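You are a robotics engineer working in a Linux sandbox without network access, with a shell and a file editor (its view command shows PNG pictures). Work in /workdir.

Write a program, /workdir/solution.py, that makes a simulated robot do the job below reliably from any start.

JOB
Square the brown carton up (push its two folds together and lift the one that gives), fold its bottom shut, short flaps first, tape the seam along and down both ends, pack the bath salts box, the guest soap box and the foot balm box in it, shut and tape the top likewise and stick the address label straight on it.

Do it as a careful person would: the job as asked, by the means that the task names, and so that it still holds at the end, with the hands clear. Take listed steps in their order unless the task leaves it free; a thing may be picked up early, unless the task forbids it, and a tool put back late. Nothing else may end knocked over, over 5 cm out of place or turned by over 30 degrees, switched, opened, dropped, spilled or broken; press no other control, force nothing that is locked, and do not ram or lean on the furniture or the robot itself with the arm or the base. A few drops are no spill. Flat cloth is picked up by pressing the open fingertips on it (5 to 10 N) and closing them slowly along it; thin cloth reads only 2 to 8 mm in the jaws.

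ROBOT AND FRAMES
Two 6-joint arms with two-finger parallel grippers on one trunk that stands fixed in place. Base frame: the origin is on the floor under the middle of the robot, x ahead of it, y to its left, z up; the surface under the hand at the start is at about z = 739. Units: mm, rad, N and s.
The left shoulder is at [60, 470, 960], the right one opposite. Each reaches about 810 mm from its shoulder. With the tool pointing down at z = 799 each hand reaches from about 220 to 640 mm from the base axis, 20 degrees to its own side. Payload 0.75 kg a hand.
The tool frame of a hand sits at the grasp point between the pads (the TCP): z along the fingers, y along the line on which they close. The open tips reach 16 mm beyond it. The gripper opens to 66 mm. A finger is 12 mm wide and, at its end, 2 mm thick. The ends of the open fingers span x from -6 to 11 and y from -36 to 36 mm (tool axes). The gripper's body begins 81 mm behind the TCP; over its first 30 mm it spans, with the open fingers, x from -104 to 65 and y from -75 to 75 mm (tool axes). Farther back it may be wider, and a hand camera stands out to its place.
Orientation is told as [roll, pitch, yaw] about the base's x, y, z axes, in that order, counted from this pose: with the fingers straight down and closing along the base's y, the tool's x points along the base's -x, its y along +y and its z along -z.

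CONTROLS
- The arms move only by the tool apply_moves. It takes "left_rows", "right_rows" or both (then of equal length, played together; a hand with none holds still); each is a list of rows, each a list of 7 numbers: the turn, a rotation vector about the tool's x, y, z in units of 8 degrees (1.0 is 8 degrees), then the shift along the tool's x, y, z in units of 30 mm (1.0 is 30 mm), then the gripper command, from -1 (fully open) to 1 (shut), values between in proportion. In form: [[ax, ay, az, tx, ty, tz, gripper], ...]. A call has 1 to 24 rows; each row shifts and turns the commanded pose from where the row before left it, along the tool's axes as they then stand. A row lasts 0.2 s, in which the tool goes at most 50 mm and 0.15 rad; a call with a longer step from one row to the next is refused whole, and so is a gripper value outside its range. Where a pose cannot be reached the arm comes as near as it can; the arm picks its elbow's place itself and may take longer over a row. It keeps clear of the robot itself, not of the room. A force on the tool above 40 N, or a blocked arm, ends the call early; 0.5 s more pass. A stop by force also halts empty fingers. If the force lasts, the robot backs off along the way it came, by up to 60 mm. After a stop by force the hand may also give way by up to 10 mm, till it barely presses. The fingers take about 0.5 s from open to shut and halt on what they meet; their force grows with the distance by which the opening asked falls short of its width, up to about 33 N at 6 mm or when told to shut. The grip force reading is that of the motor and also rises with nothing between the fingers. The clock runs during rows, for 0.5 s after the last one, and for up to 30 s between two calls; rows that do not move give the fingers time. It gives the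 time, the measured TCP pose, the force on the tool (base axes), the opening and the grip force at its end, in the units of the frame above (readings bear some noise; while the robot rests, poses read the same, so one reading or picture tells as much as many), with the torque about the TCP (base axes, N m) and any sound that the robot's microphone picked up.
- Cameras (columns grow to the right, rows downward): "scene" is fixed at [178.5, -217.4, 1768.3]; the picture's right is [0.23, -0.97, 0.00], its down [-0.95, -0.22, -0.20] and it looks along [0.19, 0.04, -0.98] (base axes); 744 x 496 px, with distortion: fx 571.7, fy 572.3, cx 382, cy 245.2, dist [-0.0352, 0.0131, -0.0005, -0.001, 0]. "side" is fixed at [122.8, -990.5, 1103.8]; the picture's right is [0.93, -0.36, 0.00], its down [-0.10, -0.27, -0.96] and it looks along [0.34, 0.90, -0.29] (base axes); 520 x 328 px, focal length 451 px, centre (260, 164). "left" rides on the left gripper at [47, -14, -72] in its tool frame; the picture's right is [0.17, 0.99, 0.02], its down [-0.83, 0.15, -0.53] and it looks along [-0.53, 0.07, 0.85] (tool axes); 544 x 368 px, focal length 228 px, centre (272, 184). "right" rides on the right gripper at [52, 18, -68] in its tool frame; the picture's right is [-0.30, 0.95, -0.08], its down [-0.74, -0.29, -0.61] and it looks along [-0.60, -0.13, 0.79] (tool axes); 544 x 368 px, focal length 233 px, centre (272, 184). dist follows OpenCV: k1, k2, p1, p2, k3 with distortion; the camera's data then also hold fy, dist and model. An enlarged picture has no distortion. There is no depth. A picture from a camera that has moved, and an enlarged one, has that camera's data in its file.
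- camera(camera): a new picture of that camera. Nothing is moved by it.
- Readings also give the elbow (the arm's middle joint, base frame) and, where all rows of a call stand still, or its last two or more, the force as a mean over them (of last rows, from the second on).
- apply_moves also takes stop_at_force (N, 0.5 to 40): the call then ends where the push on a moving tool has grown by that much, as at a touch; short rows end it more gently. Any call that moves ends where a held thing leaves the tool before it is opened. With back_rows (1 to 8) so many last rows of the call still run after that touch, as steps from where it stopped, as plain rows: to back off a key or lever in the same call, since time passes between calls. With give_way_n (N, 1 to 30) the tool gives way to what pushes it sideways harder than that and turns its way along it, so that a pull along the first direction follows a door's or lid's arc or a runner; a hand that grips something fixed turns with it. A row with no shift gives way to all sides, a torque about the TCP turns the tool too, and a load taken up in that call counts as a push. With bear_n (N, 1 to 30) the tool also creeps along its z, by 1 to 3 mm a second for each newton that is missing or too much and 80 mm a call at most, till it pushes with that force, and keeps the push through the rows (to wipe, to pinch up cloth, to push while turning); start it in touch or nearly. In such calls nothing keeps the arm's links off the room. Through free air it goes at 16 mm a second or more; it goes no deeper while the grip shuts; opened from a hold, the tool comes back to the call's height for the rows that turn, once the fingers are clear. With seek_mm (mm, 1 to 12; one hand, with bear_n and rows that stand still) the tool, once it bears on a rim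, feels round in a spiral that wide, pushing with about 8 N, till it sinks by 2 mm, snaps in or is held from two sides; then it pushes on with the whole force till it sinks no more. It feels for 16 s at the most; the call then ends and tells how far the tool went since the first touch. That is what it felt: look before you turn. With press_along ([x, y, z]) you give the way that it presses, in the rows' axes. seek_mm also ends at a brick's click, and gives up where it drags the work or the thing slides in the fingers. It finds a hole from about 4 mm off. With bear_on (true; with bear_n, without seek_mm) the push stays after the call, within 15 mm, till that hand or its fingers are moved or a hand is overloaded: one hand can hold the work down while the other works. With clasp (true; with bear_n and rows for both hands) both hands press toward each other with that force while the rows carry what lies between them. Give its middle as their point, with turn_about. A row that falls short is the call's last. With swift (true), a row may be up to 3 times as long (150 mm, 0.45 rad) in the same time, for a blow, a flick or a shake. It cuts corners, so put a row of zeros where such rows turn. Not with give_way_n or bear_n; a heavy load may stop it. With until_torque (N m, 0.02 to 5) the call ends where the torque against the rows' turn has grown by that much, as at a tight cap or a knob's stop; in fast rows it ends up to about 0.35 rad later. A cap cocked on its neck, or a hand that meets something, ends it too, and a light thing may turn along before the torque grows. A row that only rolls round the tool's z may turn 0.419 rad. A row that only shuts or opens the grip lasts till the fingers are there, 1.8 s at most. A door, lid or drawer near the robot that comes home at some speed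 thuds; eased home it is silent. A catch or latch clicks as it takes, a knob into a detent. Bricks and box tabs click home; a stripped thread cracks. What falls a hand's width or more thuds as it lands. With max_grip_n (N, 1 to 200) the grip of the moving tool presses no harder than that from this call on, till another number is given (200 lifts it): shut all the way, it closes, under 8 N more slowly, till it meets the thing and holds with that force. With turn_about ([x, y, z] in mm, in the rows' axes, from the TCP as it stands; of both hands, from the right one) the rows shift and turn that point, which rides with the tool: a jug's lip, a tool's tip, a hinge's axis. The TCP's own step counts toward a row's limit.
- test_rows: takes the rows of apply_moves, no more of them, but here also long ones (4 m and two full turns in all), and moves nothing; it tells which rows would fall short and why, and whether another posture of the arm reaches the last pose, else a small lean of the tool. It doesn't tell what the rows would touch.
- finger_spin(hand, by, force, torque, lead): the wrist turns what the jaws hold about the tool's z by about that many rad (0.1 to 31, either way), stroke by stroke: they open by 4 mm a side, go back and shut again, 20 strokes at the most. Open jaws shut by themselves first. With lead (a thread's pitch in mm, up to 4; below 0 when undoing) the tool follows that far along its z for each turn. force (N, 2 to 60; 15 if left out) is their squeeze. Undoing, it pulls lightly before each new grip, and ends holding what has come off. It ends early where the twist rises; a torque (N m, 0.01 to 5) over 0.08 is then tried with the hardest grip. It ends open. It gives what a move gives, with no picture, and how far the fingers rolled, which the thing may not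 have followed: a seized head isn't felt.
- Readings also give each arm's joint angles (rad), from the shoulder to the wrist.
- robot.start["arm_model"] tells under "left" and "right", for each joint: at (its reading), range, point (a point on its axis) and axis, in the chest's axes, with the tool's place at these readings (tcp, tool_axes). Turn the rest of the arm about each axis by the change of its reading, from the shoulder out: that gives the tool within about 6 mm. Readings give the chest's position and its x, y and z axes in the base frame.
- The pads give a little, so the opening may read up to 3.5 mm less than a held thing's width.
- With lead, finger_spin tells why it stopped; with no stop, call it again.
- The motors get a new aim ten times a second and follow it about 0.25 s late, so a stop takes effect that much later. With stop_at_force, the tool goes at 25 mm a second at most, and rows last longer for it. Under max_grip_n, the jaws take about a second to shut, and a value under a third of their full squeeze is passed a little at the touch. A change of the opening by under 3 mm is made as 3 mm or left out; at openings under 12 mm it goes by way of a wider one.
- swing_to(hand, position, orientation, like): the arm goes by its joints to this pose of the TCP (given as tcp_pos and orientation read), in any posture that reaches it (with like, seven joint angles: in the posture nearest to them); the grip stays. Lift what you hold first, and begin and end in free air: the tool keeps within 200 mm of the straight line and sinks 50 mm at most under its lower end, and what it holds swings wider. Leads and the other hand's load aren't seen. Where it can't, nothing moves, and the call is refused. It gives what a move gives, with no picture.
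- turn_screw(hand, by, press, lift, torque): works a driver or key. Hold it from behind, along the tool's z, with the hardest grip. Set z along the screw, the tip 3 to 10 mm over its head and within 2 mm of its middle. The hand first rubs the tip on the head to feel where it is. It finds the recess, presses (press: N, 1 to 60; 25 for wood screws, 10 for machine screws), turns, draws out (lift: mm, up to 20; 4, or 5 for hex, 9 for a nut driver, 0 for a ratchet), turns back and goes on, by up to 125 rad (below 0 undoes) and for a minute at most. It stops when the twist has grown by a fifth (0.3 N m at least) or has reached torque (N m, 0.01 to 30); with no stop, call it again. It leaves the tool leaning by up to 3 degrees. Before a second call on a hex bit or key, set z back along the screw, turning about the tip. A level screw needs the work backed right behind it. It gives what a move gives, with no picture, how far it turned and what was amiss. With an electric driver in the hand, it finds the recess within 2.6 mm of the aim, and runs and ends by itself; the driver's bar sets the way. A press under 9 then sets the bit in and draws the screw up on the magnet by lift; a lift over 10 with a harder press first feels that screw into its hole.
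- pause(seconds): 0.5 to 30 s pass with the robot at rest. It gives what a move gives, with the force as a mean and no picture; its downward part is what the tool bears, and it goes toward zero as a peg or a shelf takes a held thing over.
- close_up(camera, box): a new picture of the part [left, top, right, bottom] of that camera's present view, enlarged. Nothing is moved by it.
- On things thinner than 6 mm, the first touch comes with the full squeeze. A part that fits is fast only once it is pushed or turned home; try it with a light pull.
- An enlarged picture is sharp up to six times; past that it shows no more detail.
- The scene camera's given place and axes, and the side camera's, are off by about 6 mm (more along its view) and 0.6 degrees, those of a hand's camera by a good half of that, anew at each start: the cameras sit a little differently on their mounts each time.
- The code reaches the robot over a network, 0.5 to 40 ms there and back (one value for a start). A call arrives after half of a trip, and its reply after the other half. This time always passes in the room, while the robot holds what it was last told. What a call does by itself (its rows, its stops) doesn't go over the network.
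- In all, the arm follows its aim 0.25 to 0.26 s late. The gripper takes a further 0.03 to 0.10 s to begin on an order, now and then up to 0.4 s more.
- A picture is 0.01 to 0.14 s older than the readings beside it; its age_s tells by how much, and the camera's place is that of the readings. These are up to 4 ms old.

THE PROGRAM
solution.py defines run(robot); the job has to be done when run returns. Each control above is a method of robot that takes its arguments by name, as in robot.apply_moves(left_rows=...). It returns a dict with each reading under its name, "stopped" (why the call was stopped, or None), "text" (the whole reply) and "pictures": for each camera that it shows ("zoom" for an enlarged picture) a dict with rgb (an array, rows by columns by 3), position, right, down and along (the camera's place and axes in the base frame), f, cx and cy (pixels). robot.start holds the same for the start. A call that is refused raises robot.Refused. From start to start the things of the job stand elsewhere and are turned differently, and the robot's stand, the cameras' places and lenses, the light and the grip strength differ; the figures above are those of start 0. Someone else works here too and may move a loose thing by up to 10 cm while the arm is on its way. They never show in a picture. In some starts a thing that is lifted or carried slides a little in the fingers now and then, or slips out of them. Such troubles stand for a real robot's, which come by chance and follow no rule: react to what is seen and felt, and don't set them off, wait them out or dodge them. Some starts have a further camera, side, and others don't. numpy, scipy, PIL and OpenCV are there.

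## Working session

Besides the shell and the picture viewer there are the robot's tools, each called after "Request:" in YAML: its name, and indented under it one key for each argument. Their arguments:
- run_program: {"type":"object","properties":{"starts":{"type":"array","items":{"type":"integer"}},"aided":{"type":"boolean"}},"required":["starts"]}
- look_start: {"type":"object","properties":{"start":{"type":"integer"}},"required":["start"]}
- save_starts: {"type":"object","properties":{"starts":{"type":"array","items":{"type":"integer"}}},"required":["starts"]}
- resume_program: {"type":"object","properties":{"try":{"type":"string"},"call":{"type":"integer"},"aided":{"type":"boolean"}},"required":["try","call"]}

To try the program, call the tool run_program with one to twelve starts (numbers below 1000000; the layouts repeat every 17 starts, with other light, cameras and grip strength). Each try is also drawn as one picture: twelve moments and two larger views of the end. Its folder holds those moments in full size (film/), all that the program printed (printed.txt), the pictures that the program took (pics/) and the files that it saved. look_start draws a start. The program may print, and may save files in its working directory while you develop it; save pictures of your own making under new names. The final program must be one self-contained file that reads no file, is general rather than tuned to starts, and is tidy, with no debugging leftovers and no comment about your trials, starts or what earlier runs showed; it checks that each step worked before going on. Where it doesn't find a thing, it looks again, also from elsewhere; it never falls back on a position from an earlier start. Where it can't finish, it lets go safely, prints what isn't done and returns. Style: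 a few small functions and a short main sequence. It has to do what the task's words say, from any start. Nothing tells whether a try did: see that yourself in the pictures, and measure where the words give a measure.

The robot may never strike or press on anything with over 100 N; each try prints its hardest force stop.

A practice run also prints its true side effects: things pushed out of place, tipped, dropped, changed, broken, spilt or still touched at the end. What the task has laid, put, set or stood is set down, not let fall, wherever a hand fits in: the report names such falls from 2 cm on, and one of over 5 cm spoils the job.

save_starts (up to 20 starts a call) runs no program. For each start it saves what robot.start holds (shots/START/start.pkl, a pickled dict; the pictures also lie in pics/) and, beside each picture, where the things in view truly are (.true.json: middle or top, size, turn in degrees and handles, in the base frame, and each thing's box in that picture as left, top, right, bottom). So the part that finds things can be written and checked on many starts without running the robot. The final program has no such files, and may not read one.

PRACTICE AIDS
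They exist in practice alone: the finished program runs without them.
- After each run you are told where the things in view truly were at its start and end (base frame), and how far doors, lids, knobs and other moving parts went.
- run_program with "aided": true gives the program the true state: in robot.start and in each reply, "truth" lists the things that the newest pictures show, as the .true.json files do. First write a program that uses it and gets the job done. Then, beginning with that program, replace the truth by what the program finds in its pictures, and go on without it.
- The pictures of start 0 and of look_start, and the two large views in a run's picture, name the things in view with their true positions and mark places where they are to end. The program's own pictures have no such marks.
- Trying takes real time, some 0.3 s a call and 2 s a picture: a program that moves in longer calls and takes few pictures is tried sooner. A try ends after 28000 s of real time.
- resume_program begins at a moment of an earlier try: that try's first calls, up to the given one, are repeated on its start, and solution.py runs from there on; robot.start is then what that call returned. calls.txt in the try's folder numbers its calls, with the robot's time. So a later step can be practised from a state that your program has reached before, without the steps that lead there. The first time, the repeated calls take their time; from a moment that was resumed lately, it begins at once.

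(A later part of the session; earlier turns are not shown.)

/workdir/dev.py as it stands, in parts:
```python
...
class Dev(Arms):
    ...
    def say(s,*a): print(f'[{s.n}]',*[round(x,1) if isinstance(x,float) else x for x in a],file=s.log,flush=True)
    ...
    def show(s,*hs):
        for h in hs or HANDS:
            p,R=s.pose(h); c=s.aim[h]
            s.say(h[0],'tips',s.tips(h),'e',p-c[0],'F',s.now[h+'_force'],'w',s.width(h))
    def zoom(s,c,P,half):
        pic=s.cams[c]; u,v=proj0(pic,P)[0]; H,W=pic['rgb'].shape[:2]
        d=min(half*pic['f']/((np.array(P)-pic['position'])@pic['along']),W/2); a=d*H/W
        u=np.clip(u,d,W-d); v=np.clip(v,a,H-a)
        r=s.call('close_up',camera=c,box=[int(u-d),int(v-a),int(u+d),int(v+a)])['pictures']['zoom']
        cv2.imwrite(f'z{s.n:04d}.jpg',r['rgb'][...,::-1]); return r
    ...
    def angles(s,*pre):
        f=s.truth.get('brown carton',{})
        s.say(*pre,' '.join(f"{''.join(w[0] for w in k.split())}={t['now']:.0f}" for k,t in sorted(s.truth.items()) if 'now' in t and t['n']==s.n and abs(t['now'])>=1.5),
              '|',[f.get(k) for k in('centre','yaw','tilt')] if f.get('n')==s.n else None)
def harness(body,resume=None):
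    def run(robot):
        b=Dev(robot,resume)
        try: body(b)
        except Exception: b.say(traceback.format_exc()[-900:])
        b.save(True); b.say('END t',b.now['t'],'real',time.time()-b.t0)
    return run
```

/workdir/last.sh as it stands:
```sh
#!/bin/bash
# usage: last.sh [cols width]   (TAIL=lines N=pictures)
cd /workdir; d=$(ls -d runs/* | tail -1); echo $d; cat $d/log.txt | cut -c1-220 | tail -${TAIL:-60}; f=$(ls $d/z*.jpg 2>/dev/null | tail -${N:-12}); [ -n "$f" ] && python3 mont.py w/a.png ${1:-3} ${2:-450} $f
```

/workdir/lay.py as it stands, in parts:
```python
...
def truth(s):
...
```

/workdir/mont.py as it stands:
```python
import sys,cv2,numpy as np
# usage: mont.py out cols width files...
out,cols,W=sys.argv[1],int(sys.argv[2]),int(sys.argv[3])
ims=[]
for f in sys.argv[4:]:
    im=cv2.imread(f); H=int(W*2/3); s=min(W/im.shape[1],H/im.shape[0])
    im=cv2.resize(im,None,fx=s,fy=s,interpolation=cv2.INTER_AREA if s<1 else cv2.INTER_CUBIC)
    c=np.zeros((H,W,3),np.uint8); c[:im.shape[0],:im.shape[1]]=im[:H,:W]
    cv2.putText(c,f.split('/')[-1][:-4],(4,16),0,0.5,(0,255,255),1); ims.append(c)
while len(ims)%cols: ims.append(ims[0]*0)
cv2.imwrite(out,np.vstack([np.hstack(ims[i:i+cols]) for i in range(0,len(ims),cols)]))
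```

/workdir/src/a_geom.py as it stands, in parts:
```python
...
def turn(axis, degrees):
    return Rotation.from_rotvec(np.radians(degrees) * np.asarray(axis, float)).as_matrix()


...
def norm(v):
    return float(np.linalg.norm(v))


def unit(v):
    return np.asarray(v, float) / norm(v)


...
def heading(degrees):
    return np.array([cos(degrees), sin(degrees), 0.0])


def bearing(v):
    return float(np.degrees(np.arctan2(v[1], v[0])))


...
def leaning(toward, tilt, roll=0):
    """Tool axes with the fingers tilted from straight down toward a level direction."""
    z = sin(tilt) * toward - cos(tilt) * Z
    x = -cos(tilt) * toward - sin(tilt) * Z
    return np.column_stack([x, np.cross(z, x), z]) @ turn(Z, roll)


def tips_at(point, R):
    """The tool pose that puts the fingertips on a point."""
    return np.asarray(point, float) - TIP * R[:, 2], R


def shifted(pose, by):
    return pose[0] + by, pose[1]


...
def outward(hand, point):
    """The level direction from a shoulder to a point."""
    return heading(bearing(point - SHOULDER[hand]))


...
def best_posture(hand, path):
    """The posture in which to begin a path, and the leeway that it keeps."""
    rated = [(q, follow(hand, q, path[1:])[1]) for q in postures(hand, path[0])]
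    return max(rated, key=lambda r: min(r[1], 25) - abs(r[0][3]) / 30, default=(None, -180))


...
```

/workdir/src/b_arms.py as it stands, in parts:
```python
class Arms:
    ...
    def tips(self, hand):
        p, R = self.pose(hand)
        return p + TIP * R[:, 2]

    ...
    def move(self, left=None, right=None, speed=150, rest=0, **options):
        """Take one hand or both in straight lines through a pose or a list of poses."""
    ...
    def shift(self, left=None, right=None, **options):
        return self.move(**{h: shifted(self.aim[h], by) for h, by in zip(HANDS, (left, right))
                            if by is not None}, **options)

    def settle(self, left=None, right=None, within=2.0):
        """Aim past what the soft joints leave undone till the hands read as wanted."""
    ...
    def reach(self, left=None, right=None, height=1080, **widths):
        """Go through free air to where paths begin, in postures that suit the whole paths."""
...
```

Request:
resume_program:
  try: "021_start8"
  call: 14
  aided: true

```text
start 8: the program ran to its end; ended at 73 s after 22 calls; force stops 1, the hardest at 40 N; side effects: gift carton front bottom is still touched; picture: runs/023_start8/film.png
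truly, at the start (base frame, mm): brown carton middle [495.0, -66.0, 741.0], turned -76.0 degrees; bath salts box middle [458.0, 141.0, 758.0], turned -160.0 degrees; brown carton inside top [451.0, -77.0, 818.0], turned -76.0 degrees; guest soap box middle [328.0, 153.0, 754.0], turned -63.0 degrees; foot balm box middle [361.0, 325.0, 756.0], turned 5.0 degrees; address label middle [503.0, 329.0, 814.0], turned -91.0 degrees; brown carton front bottom flap middle [408.0, -88.0, 741.0], turned to 0.0 degrees (shut 90.0, open 0.0); brown carton left bottom flap middle [404.0, -53.0, 747.0], turned to 0.0 degrees (shut 90.0, open 0.0); brown carton back bottom flap middle [445.0, -233.0, 750.0], turned to 0.0 degrees (shut 90.0, open 0.0); brown carton left wall middle [486.0, -32.0, 747.0], turned to 2.0 degrees (shut 90.0, open 0.0); label feeder middle [529.0, 328.0, 777.0], turned -91.0 degrees; brown carton back wall middle [531.0, -212.0, 750.0], turned to 178.0 degrees (shut 90.0, open 0.0); brown carton right bottom flap middle [457.0, -266.0, 744.0], turned to -0.0 degrees (shut 90.0, open 0.0); brown carton right wall middle [540.0, -246.0, 744.0], turned to 2.0 degrees (shut 90.0, open 0.0); brown carton left top flap middle [569.0, -11.0, 747.0], turned to 0.0 degrees (shut 90.0, open 0.0); brown carton front top flap middle [581.0, -45.0, 741.0], turned to 0.0 degrees (shut 90.0, open 0.0)
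truly, at the end (base frame, mm): brown carton middle [494.0, -20.0, 741.0], turned -69.0 degrees; bath salts box middle [456.0, 146.0, 758.0], turned -161.0 degrees; brown carton inside top [452.0, -36.0, 818.0], turned -69.0 degrees; guest soap box middle [328.0, 153.0, 754.0], turned -63.0 degrees; foot balm box middle [361.0, 325.0, 756.0], turned 5.0 degrees; address label middle [503.0, 329.0, 814.0], turned -91.0 degrees; brown carton front bottom flap middle [411.0, -52.0, 742.0], turned to 1.3 degrees (shut 90.0, open 0.0); brown carton right bottom flap middle [456.0, -159.0, 817.0], turned to 0.4 degrees (shut 90.0, open 0.0); brown carton right wall middle [536.0, -129.0, 818.0], turned to 86.1 degrees (shut 90.0, open 0.0); brown carton left bottom flap middle [376.0, 50.0, 818.0], turned to -0.6 degrees (shut 90.0, open 0.0); brown carton back bottom flap middle [415.0, -61.0, 894.0], turned to 0.1 degrees (shut 90.0, open 0.0); brown carton right top flap middle [615.0, -99.0, 817.0], turned to -0.0 degrees (shut 90.0, open 0.0); brown carton back wall middle [498.0, -30.0, 894.0], turned to 93.9 degrees (shut 90.0, open 0.0); brown carton left wall middle [456.0, 80.0, 818.0], turned to 86.1 degrees (shut 90.0, open 0.0); brown carton back top flap middle [581.0, 2.0, 894.0], turned to 0.0 degrees (shut 90.0, open 0.0); brown carton front top flap middle [577.0, 12.0, 741.0], turned to 0.5 degrees (shut 90.0, open 0.0)
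truly, parts that move: brown carton front bottom flap turns from 90 (shut) to 0 (open) degrees: 0 at the start, 0 to 1.8 on the way, 1.3 at the end; brown carton left bottom flap turns from 90 (shut) to 0 (open) degrees: 0 at the start, -0.6 to 0 on the way, -0.6 at the end; brown carton back bottom flap turns from 90 (shut) to 0 (open) degrees: 0 at the start, 0 to 0.1 on the way, 0.1 at the end; brown carton left wall turns from 90 (shut) to 0 (open) degrees: 2 at the start, 2 to 134.6 on the way, 86.1 at the end; brown carton back wall turns from 90 (shut) to 0 (open) degrees: 178 at the start, 45.4 to 178 on the way, 93.9 at the end; brown carton right bottom flap turns from 90 (shut) to 0 (open) degrees: -0 at the start, -0 to 0.9 on the way, 0.4 at the end; brown carton right wall turns from 90 (shut) to 0 (open) degrees: 2 at the start, 2 to 134.6 on the way, 86.1 at the end; brown carton left top flap turns from 90 (shut) to 0 (open) degrees: 0 at the start, 0 to 1.3 on the way, 1.2 at the end
```

```bash
cd /workdir; ./last.sh 2 560 | sed 's/bw=[0-9]* //; s/rw=[0-9]* //'
```

```text
runs/023_start8
[15] 65 -> 195.1 125.3 F 7.1 2.6 lw=57 | [[495.0, -65.0, 742.0], -75.0, 1]
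[16] 48.8 -> 214.4 110.3 F 3.7 4.2 fbf=2 lw=48 | [[495.0, -65.0, 742.0], -75.0, 2]
[17] 32.5 -> 238.9 81.2 F 3.4 4.8 fbf=2 lw=33 | [[495.0, -65.0, 743.0], -75.0, 2]
[18] 16.2 -> 256.8 42.7 F 4.2 3.0 fbf=2 lw=17 | [[495.0, -66.0, 743.0], -75.0, 2]
[19] free lw=16 | [[495.0, -66.0, 741.0], -75.0, 0]
[21] 95 -> 92.0 143.4 F 4.4 -0.7 lw=97 | [[496.0, -60.0, 741.0], -73.0, 0]
[22] 71.2 -> 154.5 135.2 F 0.4 7.1 lw=73 | [[496.0, -60.0, 741.0], -73.0, 0]
[23] 47.5 -> 208.0 104.9 F 1.7 3.7 lw=50 | [[496.0, -60.0, 741.0], -73.0, 0]
[24] 23.8 -> 243.5 58.7 F 2.5 4.4 lw=27 | [[496.0, -60.0, 741.0], -73.0, 0]
[25] free lw=27 | [[496.0, -60.0, 741.0], -73.0, 0]
[28] 125 -> 18.3 116.6 F 6.0 -0.2 lw=127 | [[497.0, -54.0, 741.0], -71.0, 0]
[29] 93.8 -> 89.8 129.7 F -4.7 -0.2 lw=97 | [[497.0, -54.0, 741.0], -71.0, 0]
[30] free lw=80 | [[497.0, -54.0, 741.0], -71.0, 0]
[32] STOP ['stopped in row 24 (right hand): the force on the tool passed its limit at 40 N (the readings are from after the stop); the commanded pose is now the measured one']
[32] 155 -> -9.3 91.5 F 1.5 -0.4 lw=135 | [[498.0, -27.0, 741.0], -69.0, 0]
[33] 116.2 -> 32.7 117.4 F -6.3 -0.6 lw=108 | [[494.0, -20.0, 741.0], -69.0, 0]
[34] 77.5 -> 131.0 130.8 F -2.7 0.1 lw=86 | [[494.0, -20.0, 741.0], -69.0, 0]
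[35] free lw=86 | [[494.0, -20.0, 741.0], -69.0, 0]
[36] END t 72.9 real 76.6
```

```bash
cd /workdir; python3 -c "
import pickle
for r,ks in ('023_start8',range(26,37)),('022_start8',range(27,35)):
  H=pickle.load(open(f'runs/{r}/hist.pkl','rb'))
  for k in ks:
    d=pickle.loads(H[k]); print(k,d['now']['t'],d['truth']['left wall']['now'],d['now']['right_tcp_pos'],d['now']['left_tcp_pos'])
"
```

```text
26 43.7 26.7 [551.2, -329.7, 809.7] [367.4, -85.3, 750.0]
27 49.0 106.6 [502.3, -130.8, 891.1] [369.8, -84.4, 750.2]
28 50.6 126.9 [492.8, -86.8, 871.5] [369.8, -84.4, 750.2]
29 53.5 97.4 [508.0, -156.6, 884.6] [369.8, -84.4, 750.2]
30 55.8 80.5 [518.5, -199.6, 884.4] [369.8, -84.4, 750.2]
31 56.5 69.3 [524.3, -225.6, 882.6] [369.8, -84.4, 750.2]
32 62.1 134.6 [505.4, -55.5, 846.4] [372.9, -81.5, 747.1]
33 65.8 108.3 [492.5, -101.6, 872.3] [372.6, -81.7, 747.2]
34 69.5 86.1 [516.6, -197.1, 885.7] [372.6, -81.7, 747.2]
35 72.0 86.1 [525.3, -239.5, 885.2] [372.6, -81.7, 747.2]
36 72.9 86.1 [518.3, -210.8, 896.3] [372.6, -81.7, 747.2]
27 46.1 96.3 [521.7, -145.8, 905.6] [367.2, -85.6, 750.0]
28 48.0 113.1 [504.3, -128.7, 888.9] [367.2, -85.6, 750.0]
29 49.0 103.9 [515.1, -121.4, 908.2] [367.2, -85.6, 750.0]
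30 49.7 61.3 [515.1, -124.8, 922.2] [367.2, -85.6, 750.0]
31 50.4 54.5 [518.7, -126.2, 939.0] [367.2, -85.6, 750.0]
32 51.1 54.5 [518.0, -126.7, 937.2] [367.2, -85.6, 750.0]
33 53.4 54.5 [495.9, -84.3, 891.5] [367.2, -85.6, 750.1]
34 56.4 54.5 [531.0, -161.0, 953.9] [367.2, -85.6, 750.1]
```

```bash
cd /workdir
cat > solution.py <<'E'
import sys
sys.path.insert(0,'/workdir')
from dev import *
def frame(b):
    t=b.truth['brown carton']; ex=heading(t['yaw']); return np.array(t['centre'])-2*Z,ex,np.cross(Z,ex)
def body(b):
    o,ex,ey=frame(b); T=o[2]
    b.shift(-40*ey+60*Z,50*ex+30*Z); b.angles()
    th=b.truth['left wall']['now']; w=cos(th)*ex+sin(th)*Z
    A=o-112*ex+3*Z+64*w; B=o+112*ex+3*Z+88*w; n=unit(B-A)
    C=np.array([460,-80,T+127]); e2=heading(-50)
    def hands(M,d,roll,down,sq):
        h=norm(B-A)/2; pl=M-(h-0.15*sq)*d if sq>0 else M-(h-sq)*d
        return tips_at(pl,leaning(outward('left',pl),62)),tips_at(M+(h-sq)*d,turn(heading(bearing(d)),roll)@leaning(-heading(bearing(d)),90-down))
    M=(A+B)/2; up=lambda p:np.r_[p[:2],T+185]
    W=[hands(M,n,0,20,-70),hands(M,n,0,20,-22),hands(M,n,0,20,30),hands(up(M),ex,0,20,30),hands(up((M+C)/2),unit(ex+e2),-45,10,30),hands(up(C),e2,-90,0,30),hands(C-6*Z,e2,-90,0,30),hands(C,e2,-90,0,-50)]
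    L,R=zip(*W); b.say(best_posture('left',L),best_posture('right',R))
    b.reach(list(L),list(R),height=1010); b.move(*W[1]); b.settle(*W[1]); b.show()
    off=[b.aim[h][0]-W[1][i][0] for i,h in enumerate(HANDS)]; b.say(off)
    for k in range(2,8):
        b.move(*[shifted(W[k][i],off[i]) for i in(0,1)],speed=80); b.angles(k,norm(b.tips('left')-b.tips('right')),b.tips('left'),b.tips('right'))
        if k in(4,7): b.zoom('side',C,300)
    b.zoom('scene',C,250); b.v['T']=T
run=harness(body,('023_start8',31))
E
```

```text
(no output)
```

Request:
resume_program:
  try: "023_start8"
  call: 31
  aided: true

```text
start 8: the program ran to its end; ended at 58 s after 1 calls; force stops 0; side effects: none; picture: runs/024_start8/film.png
truly, at the start (base frame, mm): brown carton middle [495.0, -66.0, 741.0], turned -76.0 degrees; bath salts box middle [458.0, 141.0, 758.0], turned -160.0 degrees; brown carton inside top [451.0, -77.0, 818.0], turned -76.0 degrees; guest soap box middle [328.0, 153.0, 754.0], turned -63.0 degrees; foot balm box middle [361.0, 325.0, 756.0], turned 5.0 degrees; address label middle [503.0, 329.0, 814.0], turned -91.0 degrees; brown carton front bottom flap middle [408.0, -88.0, 741.0], turned to 0.0 degrees (shut 90.0, open 0.0); brown carton left bottom flap middle [404.0, -53.0, 747.0], turned to 0.0 degrees (shut 90.0, open 0.0); brown carton back bottom flap middle [445.0, -233.0, 750.0], turned to 0.0 degrees (shut 90.0, open 0.0); brown carton left wall middle [486.0, -32.0, 747.0], turned to 2.0 degrees (shut 90.0, open 0.0); label feeder middle [529.0, 328.0, 777.0], turned -91.0 degrees; brown carton back wall middle [531.0, -212.0, 750.0], turned to 178.0 degrees (shut 90.0, open 0.0); brown carton right bottom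 flap middle [457.0, -266.0, 744.0], turned to -0.0 degrees (shut 90.0, open 0.0); brown carton right wall middle [540.0, -246.0, 744.0], turned to 2.0 degrees (shut 90.0, open 0.0); brown carton left top flap middle [569.0, -11.0, 747.0], turned to 0.0 degrees (shut 90.0, open 0.0); brown carton front top flap middle [581.0, -45.0, 741.0], turned to 0.0 degrees (shut 90.0, open 0.0)
truly, at the end (base frame, mm): brown carton middle [497.0, -54.0, 741.0], turned -71.0 degrees; bath salts box middle [458.0, 141.0, 758.0], turned -160.0 degrees; brown carton inside top [455.0, -69.0, 818.0], turned -71.0 degrees; guest soap box middle [328.0, 153.0, 754.0], turned -63.0 degrees; foot balm box middle [361.0, 325.0, 756.0], turned 5.0 degrees; address label middle [503.0, 329.0, 814.0], turned -91.0 degrees; brown carton front bottom flap middle [413.0, -83.0, 741.0], turned to -0.0 degrees (shut 90.0, open 0.0); brown carton left bottom flap middle [390.0, -5.0, 812.0], turned to -0.6 degrees (shut 90.0, open 0.0); brown carton right wall middle [543.0, -189.0, 811.0], turned to 65.9 degrees (shut 90.0, open 0.0); brown carton right bottom flap middle [463.0, -216.0, 811.0], turned to 0.9 degrees (shut 90.0, open 0.0); brown carton back bottom flap middle [433.0, -141.0, 882.0], turned to 0.0 degrees (shut 90.0, open 0.0); brown carton back wall middle [517.0, -112.0, 882.0], turned to 114.1 degrees (shut 90.0, open 0.0); brown carton left wall middle [471.0, 23.0, 812.0], turned to 65.9 degrees (shut 90.0, open 0.0); brown carton back top flap middle [601.0, -83.0, 882.0], turned to 0.0 degrees (shut 90.0, open 0.0); brown carton left top flap middle [551.0, 50.0, 812.0], turned to 0.0 degrees (shut 90.0, open 0.0); brown carton front top flap middle [581.0, -25.0, 741.0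], turned to 0.1 degrees (shut 90.0, open 0.0)
truly, parts that move: brown carton front bottom flap turns from 90 (shut) to 0 (open) degrees: 0 at the start, 0 to 1.8 on the way, -0 at the end; brown carton left bottom flap turns from 90 (shut) to 0 (open) degrees: 0 at the start, -0.6 to 0 on the way, -0.6 at the end; brown carton back bottom flap turns from 90 (shut) to 0 (open) degrees: 0 at the start, 0 to 0 on the way, 0 at the end; brown carton left wall turns from 90 (shut) to 0 (open) degrees: 2 at the start, 2 to 126.9 on the way, 65.9 at the end; brown carton back wall turns from 90 (shut) to 0 (open) degrees: 178 at the start, 53.1 to 178 on the way, 114.1 at the end; brown carton right bottom flap turns from 90 (shut) to 0 (open) degrees: -0 at the start, -0 to 0.9 on the way, 0.9 at the end; brown carton right wall turns from 90 (shut) to 0 (open) degrees: 2 at the start, 2 to 126.9 on the way, 65.9 at the end; brown carton left top flap turns from 90 (shut) to 0 (open) degrees: 0 at the start, 0 to 0 on the way, 0 at the end
```

```bash
cd /workdir; ./last.sh 3 460 | sed 's/bw=[0-9]* //; s/rw=[0-9]* //'
```

```text
runs/024_start8
[32] lw=66 | [[497.0, -54.0, 741.0], -71.0, 0]
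[32] (array([-44.3,  35.8, 119.6,   0. , -37.4,   0. ]), 28.923960792008685) (array([   1.8,   66.8,   46.8,   64.7,   96.7, -118.2]), -180)
[32] Traceback (most recent call last):
  File "/workdir/dev.py", line 48, in run
    try: body(b)
         ~~~~^^^
  File "solution.py", line 18, in body
    b.reach(list(L),list(R),height=1010); b.move(*W[1]); b.settle(*W[1]); b.show()
    ~~~~~~~^^^^^^^^^^^^^^^^^^^^^^^^^^^^^
  File "/workdir/src/b_arms.py", line 97, in reach
    raise Failed(f"the {hand} hand cannot reach {path[0][0].round()}")
dev.Failed: the right hand cannot reach [ 573. -274.  834.]

[32] END t 57.6 real 1.5
```

View /workdir/w/a.png

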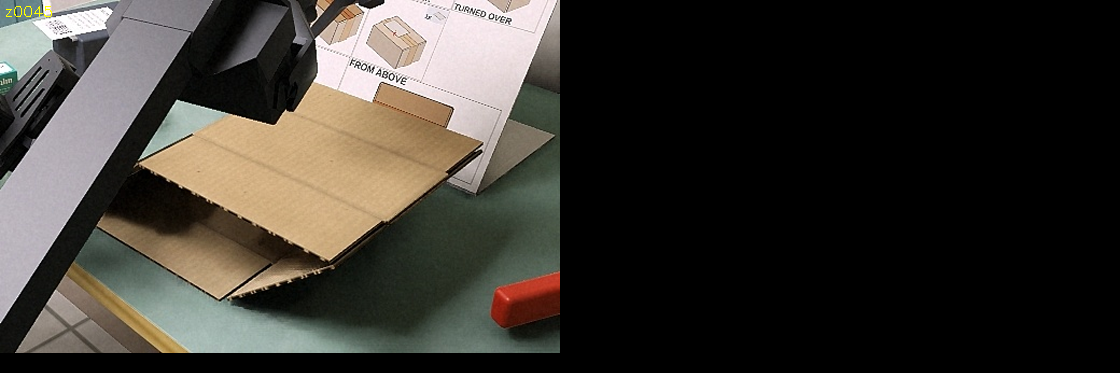

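```bash
cd /workdir && ls && cat src/a_geom.py
```

```text
__pycache__
dev.py
ex.py
fitk.py
last.sh
lay.py
lib0.py
mont.py
pics
runs
shots
solution.py
src
start0
w
import re

import cv2
import numpy as np
from scipy import ndimage, optimize
from scipy.spatial.transform import Rotation

X, Y, Z = np.eye(3)
HANDS = ("left", "right")


class Failed(Exception):
    """A step of the job could not be done."""


# ---------------------------------------------------------------- geometry (mm, degrees)

def turn(axis, degrees):
    return Rotation.from_rotvec(np.radians(degrees) * np.asarray(axis, float)).as_matrix()


def rotvec(R):
    return np.degrees(Rotation.from_matrix(R).as_rotvec())


def norm(v):
    return float(np.linalg.norm(v))


def unit(v):
    return np.asarray(v, float) / norm(v)


def sin(degrees):
    return np.sin(np.radians(degrees))


def cos(degrees):
    return np.cos(np.radians(degrees))


def heading(degrees):
    return np.array([cos(degrees), sin(degrees), 0.0])


def bearing(v):
    return float(np.degrees(np.arctan2(v[1], v[0])))


def wrap(degrees, period=360):
    return (degrees + period / 2) % period - period / 2


def leaning(toward, tilt, roll=0):
    """Tool axes with the fingers tilted from straight down toward a level direction."""
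    z = sin(tilt) * toward - cos(tilt) * Z
    x = -cos(tilt) * toward - sin(tilt) * Z
    return np.column_stack([x, np.cross(z, x), z]) @ turn(Z, roll)


def tips_at(point, R):
    """The tool pose that puts the fingertips on a point."""
    return np.asarray(point, float) - TIP * R[:, 2], R


def shifted(pose, by):
    return pose[0] + by, pose[1]


def between(a, b, t):
    return a[0] + t * (b[0] - a[0]), a[1] @ turn(rotvec(a[1].T @ b[1]), t)


# ---------------------------------------------------------------- the arms' kinematics

TIP = 16
SHOULDER = {"left": np.array([60.0, 470, 960]), "right": np.array([60.0, -470, 960])}
LIMITS = np.array([[-175, 175], [-104, 70], [2, 178], [-175, 175], [-105, 126], [-175, 175]])


def about_y(a):
    return np.array([[cos(a), 0, sin(a)], [0, 1, 0], [-sin(a), 0, cos(a)]])


def about_z(a):
    return np.array([[cos(a), -sin(a), 0], [sin(a), cos(a), 0], [0, 0, 1]])


def outward(hand, point):
    """The level direction from a shoulder to a point."""
    return heading(bearing(point - SHOULDER[hand]))


def forward(hand, q):
    upper = about_z(q[0]) @ about_y(q[1])
    lower = upper @ about_y(q[2])
    R = lower @ about_z(q[3]) @ about_y(q[4]) @ about_z(q[5])
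    return SHOULDER[hand] + upper @ [60, 0, 300] + 300 * lower[:, 2] + 200 * R[:, 2], R


def postures(hand, pose):
    """Both sets of joint angles that give a tool pose; none where it is too far."""
    d = pose[0] - 200 * pose[1][:, 2] - SHOULDER[hand]
    upper, crook = np.hypot(60, 300), bearing([300, 60])
    if norm(d) > 598:
        return []
    bend = np.degrees(np.arccos(max(-1, (d @ d - upper ** 2 - 300 ** 2) / (600 * upper))))
    lift = bearing([d[2], norm(d[:2])]) - bearing([upper + 300 * cos(bend), 300 * sin(bend)]) - crook
    M = (about_z(bearing(d)) @ about_y(lift + bend + crook)).T @ pose[1]
    nod = np.degrees(np.arccos(np.clip(M[2, 2], -1, 1)))
    return [np.array([bearing(d), lift, bend + crook, bearing(s * M[:2, 2]), s * nod,
                      bearing([-s * M[2, 0], s * M[2, 1]])]) for s in (1, -1)]


def leeway(q):
    return float(np.min(np.minimum(q - LIMITS[:, 0], LIMITS[:, 1] - q)))


def follow(hand, q, path):
    """The joint angles at the end of a path begun at q, and the least leeway on it."""
    least, a = leeway(q), forward(hand, q)
    for b in path:
        n = int(max(norm(b[0] - a[0]) / 20, norm(rotvec(a[1].T @ b[1])) / 6)) + 1
        for k in range(1, n + 1):
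            options = postures(hand, between(a, b, k / n))
            if not options:
                return q, -180
            q = min((q + wrap(o - q) for o in options), key=lambda o: norm(o - q))
            least = min(least, leeway(q))
        a = b
    return q, least


def best_posture(hand, path):
    """The posture in which to begin a path, and the leeway that it keeps."""
    rated = [(q, follow(hand, q, path[1:])[1]) for q in postures(hand, path[0])]
    return max(rated, key=lambda r: min(r[1], 25) - abs(r[0][3]) / 30, default=(None, -180))


def place_with_wrist(hand, q, point):
    """Joint angles that bring the tool to a point with the wrist joints as in q."""
    q = q.copy()
    for _ in range(8):
        p = forward(hand, q)[0]
        if norm(point - p) < 0.1:
            break
        J = np.column_stack([forward(hand, q + e)[0] - p for e in 0.1 * np.eye(6)[:3]]) * 10
        q[:3] += np.clip(np.linalg.solve(J.T @ J + 0.01 * np.eye(3), J.T @ (point - p)), -10, 10)
        q[2] = np.clip(q[2], 30, 170)
    return q
```

```bash
cd /workdir && cat src/b_arms.py dev.py last.sh solution.py
```

```text
class Arms:
    """Moves the two hands and keeps the books on what they were last told."""

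    def __init__(self, robot):
        self.robot, self.now = robot, robot.start
        self.grip = {h: -1.0 for h in HANDS}
        self.aim = {h: self.pose(h) for h in HANDS}

    def call(self, control, **arguments):
        reply = getattr(self.robot, control)(**arguments)
        if "left_tcp_pos" in reply:
            self.now = reply
        return reply

    def pose(self, hand):
        R = Rotation.from_euler("xyz", self.now[hand + "_orientation"]).as_matrix()
        return np.array(self.now[hand + "_tcp_pos"]), R @ np.diag([-1.0, 1, -1])

    def tips(self, hand):
        p, R = self.pose(hand)
        return p + TIP * R[:, 2]

    def width(self, hand):
        return self.now[hand + "_grip_width"]

    def joints(self, hand):
        q = np.degrees(self.now[hand + "_joint angles"])[[0, 1, 3, 4, 5, 6]]
        return q * ([-1, 1, 1, -1, 1, -1] if hand == "left" else 1)

    def play(self, ways, **options):
        """Send lists of poses, one row each. Tells whether all of them were run."""
        count = max(map(len, ways.values()))
        ways = {h: [self.aim[h]] + w + w[-1:] * (count - len(w)) for h, w in ways.items()}
        for i in range(0, count, 24):
            rows = {h + "_rows": [np.r_[rotvec(a[1].T @ b[1]) / 8, a[1].T @ (b[0] - a[0]) / 30, self.grip[h]].tolist()
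                                  for a, b in zip(w[i:i + 24], w[i + 1:])] for h, w in ways.items()}
            reply = self.call("apply_moves", **rows, **options)
            short = re.search(r"(left|right) hand out of reach.*?row (\d+)", reply["text"])
            last = i + int(short[2]) if short else min(i + 24, count)
            self.aim.update({h: w[last] for h, w in ways.items()})
            if reply["stopped"] or short:
                self.aim.update({h: self.pose(h) for h in (HANDS if reply["stopped"] else [short[1]])})
                return False
        return True

    def move(self, left=None, right=None, speed=150, rest=0, **options):
        """Take one hand or both in straight lines through a pose or a list of poses."""
        paths = as_paths(left, right)
        ways = {h: [self.aim[h]] for h in paths}
        for i in range(max(map(len, paths.values()))):
            legs = {h: (ways[h][-1], p[min(i, len(p) - 1)]) for h, p in paths.items()}
            n = int(max(max(5 * norm(b[0] - a[0]) / speed, norm(rotvec(a[1].T @ b[1])) / min(8, speed / 15))
                        for a, b in legs.values())) + 1
            for h, (a, b) in legs.items():
                ways[h] += [between(a, b, k / n) for k in range(1, n + 1)]
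        return self.play({h: w[1:] + w[-1:] * rest for h, w in ways.items()}, **options)

    def shift(self, left=None, right=None, **options):
        return self.move(**{h: shifted(self.aim[h], by) for h, by in zip(HANDS, (left, right))
                            if by is not None}, **options)

    def settle(self, left=None, right=None, within=2.0):
        """Aim past what the soft joints leave undone till the hands read as wanted."""
        goals = {h: p[0] for h, p in as_paths(left, right).items()}
        for _ in range(4):
            fixes = {h: (self.aim[h][0] + np.clip(p - self.pose(h)[0], -20, 20), R @ self.pose(h)[1].T @ self.aim[h][1])
                     for h, (p, R) in goals.items() if norm(p - self.pose(h)[0]) > within}
            if not fixes or not self.move(**fixes):
                break

    def jaws(self, rest=3, force=200, **widths):
        self.grip.update({h: 1 - w / 33 for h, w in widths.items()})
        return self.play({h: [self.aim[h]] * (1 + rest) for h in widths}, max_grip_n=force)

    def swing(self, hand, goal, height):
        """Poses that lead up, across and down to a posture, turning the wrist while high."""
        q, way = self.joints(hand), []
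        ends = [forward(hand, q)[0], forward(hand, goal)[0]]
        high = [SHOULDER[hand] + outward(hand, p) * np.clip(norm((p - SHOULDER[hand])[:2]), 330, 470)
                + Z * (max(height, p[2]) - SHOULDER[hand][2]) for p in ends]
        for point, wrist in (high[0], q[3:]), (high[1], goal[3:]), (ends[1], goal[3:]):
            p, w = forward(hand, q)[0], q[3:].copy()
            n = int(max(norm(point - p) / 10, np.abs(wrist - w).sum() / 3)) + 1
            for t in np.arange(1, n + 1) / n:
                q = place_with_wrist(hand, np.r_[q[:3], w + t * (wrist - w)], p + t * (point - p))
                way.append(q)
        return thinned(hand, self.aim[hand], way + [goal])

    def reach(self, left=None, right=None, height=1080, **widths):
        """Go through free air to where paths begin, in postures that suit the whole paths."""
        self.grip.update({h[:-6]: 1 - w / 33 for h, w in widths.items()})
        ways = {}
        for hand, path in as_paths(left, right).items():
            q, room = best_posture(hand, path)
            if room < 0:
                raise Failed(f"the {hand} hand cannot reach {path[0][0].round()}")
            ways[hand] = self.swing(hand, q, height)
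        if not self.play(ways):
            raise Failed("an arm was stopped on its way")


def as_paths(left, right):
    return {h: [p] if isinstance(p, tuple) else list(p) for h, p in zip(HANDS, (left, right)) if p is not None}


def thinned(hand, begin, way):
    """As few poses of a fine joint path as a row's limits allow."""
    poses, kept = [begin], way[0]
    for q, ahead in zip(way, way[1:]):
        p, R = forward(hand, ahead)
        if norm(p - poses[-1][0]) > 47 or norm(rotvec(poses[-1][1].T @ R)) > 8.2 or np.abs(ahead - kept).max() > 14:
            poses.append(forward(hand, q))
            kept = q
    return poses[1:] + [forward(hand, way[-1])]

"""development harness: loads src/*.py into this namespace, logs, saves state for resume"""
import glob, pickle, time, traceback, os
for f in sorted(glob.glob('/workdir/src/*.py')): exec(compile(open(f).read(),f,'exec'))
np.set_printoptions(precision=1,suppress=True,linewidth=200)
from lib0 import project as proj0
class Dev(Arms):
    def __init__(s,robot,resume=None):
        s.n=0; s.hist={}; s.log=open('log.txt','w'); s.v={}; s.truth={}; s.t0=time.time()
        if resume:
            s.robot=robot
            s.hist={k:v for k,v in pickle.load(open(f'/workdir/runs/{resume[0]}/hist.pkl','rb')).items() if k<=resume[1]}
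            s.n=resume[1]; s.__dict__.update(pickle.loads(s.hist[s.n]))
        else:
            Arms.__init__(s,robot); s.cams={c:{**p,'rgb':p['rgb'][:,:,:0]} for c,p in s.now['pictures'].items()}; s.note(s.now)
    def say(s,*a): print(f'[{s.n}]',*[round(x,1) if isinstance(x,float) else x for x in a],file=s.log,flush=True)
    def note(s,r):
        for t in r.get('truth',[]): s.truth[t['name'].replace('brown carton ','')]={**t,'n':s.n}
    def save(s,disk=False):
        d={k:v for k,v in s.__dict__.items() if k not in('robot','hist','log','t0')}; d['now']={k:v for k,v in s.now.items() if k not in('pictures','truth','text')}
        s.hist[s.n]=pickle.dumps(d)
        if disk: pickle.dump(s.hist,open('hist.pkl','wb'))
    def call(s,name,**kw):
        s.save(); s.n+=1
        r=Arms.call(s,name,**kw); s.note(r)
        if name=='apply_moves':
            extra=[l for l in r['text'].split('\n') if not l.startswith(('left_','right_','chest','t:','right joints allow','left joints allow','stops so far'))]
            if r['stopped'] or extra: s.say('STOP',extra)
        return r
    def show(s,*hs):
        for h in hs or HANDS:
            p,R=s.pose(h); c=s.aim[h]
            s.say(h[0],'tips',s.tips(h),'e',p-c[0],'F',s.now[h+'_force'],'w',s.width(h))
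    def zoom(s,c,P,half):
        pic=s.cams[c]; u,v=proj0(pic,P)[0]; H,W=pic['rgb'].shape[:2]
        d=min(half*pic['f']/((np.array(P)-pic['position'])@pic['along']),W/2); a=d*H/W
        u=np.clip(u,d,W-d); v=np.clip(v,a,H-a)
        r=s.call('close_up',camera=c,box=[int(u-d),int(v-a),int(u+d),int(v+a)])['pictures']['zoom']
        cv2.imwrite(f'z{s.n:04d}.jpg',r['rgb'][...,::-1]); return r
    def snap(s,c):
        r=s.call('camera',camera=c)['pictures'][c]; cv2.imwrite(f'z{s.n:04d}.jpg',r['rgb'][...,::-1]); return r
    def angles(s,*pre):
        f=s.truth.get('brown carton',{})
        s.say(*pre,' '.join(f"{''.join(w[0] for w in k.split())}={t['now']:.0f}" for k,t in sorted(s.truth.items()) if 'now' in t and t['n']==s.n and abs(t['now'])>=1.5),
              '|',[f.get(k) for k in('centre','yaw','tilt')] if f.get('n')==s.n else None)
def harness(body,resume=None):
    def run(robot):
        b=Dev(robot,resume)
        try: body(b)
        except Exception: b.say(traceback.format_exc()[-900:])
        b.save(True); b.say('END t',b.now['t'],'real',time.time()-b.t0)
    return run
#!/bin/bash
# usage: last.sh [cols width]   (TAIL=lines N=pictures)
cd /workdir; d=$(ls -d runs/* | tail -1); echo $d; cat $d/log.txt | cut -c1-220 | tail -${TAIL:-60}; f=$(ls $d/z*.jpg 2>/dev/null | tail -${N:-12}); [ -n "$f" ] && python3 mont.py w/a.png ${1:-3} ${2:-450} $f
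import sys
sys.path.insert(0,'/workdir')
from dev import *
def frame(b):
    t=b.truth['brown carton']; ex=heading(t['yaw']); return np.array(t['centre'])-2*Z,ex,np.cross(Z,ex)
def body(b):
    o,ex,ey=frame(b); T=o[2]
    b.shift(-40*ey+60*Z,50*ex+30*Z); b.angles()
    th=b.truth['left wall']['now']; w=cos(th)*ex+sin(th)*Z
    A=o-112*ex+3*Z+64*w; B=o+112*ex+3*Z+88*w; n=unit(B-A)
    C=np.array([460,-80,T+127]); e2=heading(-50)
    def hands(M,d,roll,down,sq):
        h=norm(B-A)/2; pl=M-(h-0.15*sq)*d if sq>0 else M-(h-sq)*d
        return tips_at(pl,leaning(outward('left',pl),62)),tips_at(M+(h-sq)*d,turn(heading(bearing(d)),roll)@leaning(-heading(bearing(d)),90-down))
    M=(A+B)/2; up=lambda p:np.r_[p[:2],T+185]
    W=[hands(M,n,0,20,-70),hands(M,n,0,20,-22),hands(M,n,0,20,30),hands(up(M),ex,0,20,30),hands(up((M+C)/2),unit(ex+e2),-45,10,30),hands(up(C),e2,-90,0,30),hands(C-6*Z,e2,-90,0,30),hands(C,e2,-90,0,-50)]
    L,R=zip(*W); b.say(best_posture('left',L),best_posture('right',R))
    b.reach(list(L),list(R),height=1010); b.move(*W[1]); b.settle(*W[1]); b.show()
    off=[b.aim[h][0]-W[1][i][0] for i,h in enumerate(HANDS)]; b.say(off)
    for k in range(2,8):
        b.move(*[shifted(W[k][i],off[i]) for i in(0,1)],speed=80); b.angles(k,norm(b.tips('left')-b.tips('right')),b.tips('left'),b.tips('right'))
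        if k in(4,7): b.zoom('side',C,300)
    b.zoom('scene',C,250); b.v['T']=T
run=harness(body,('023_start8',31))
```

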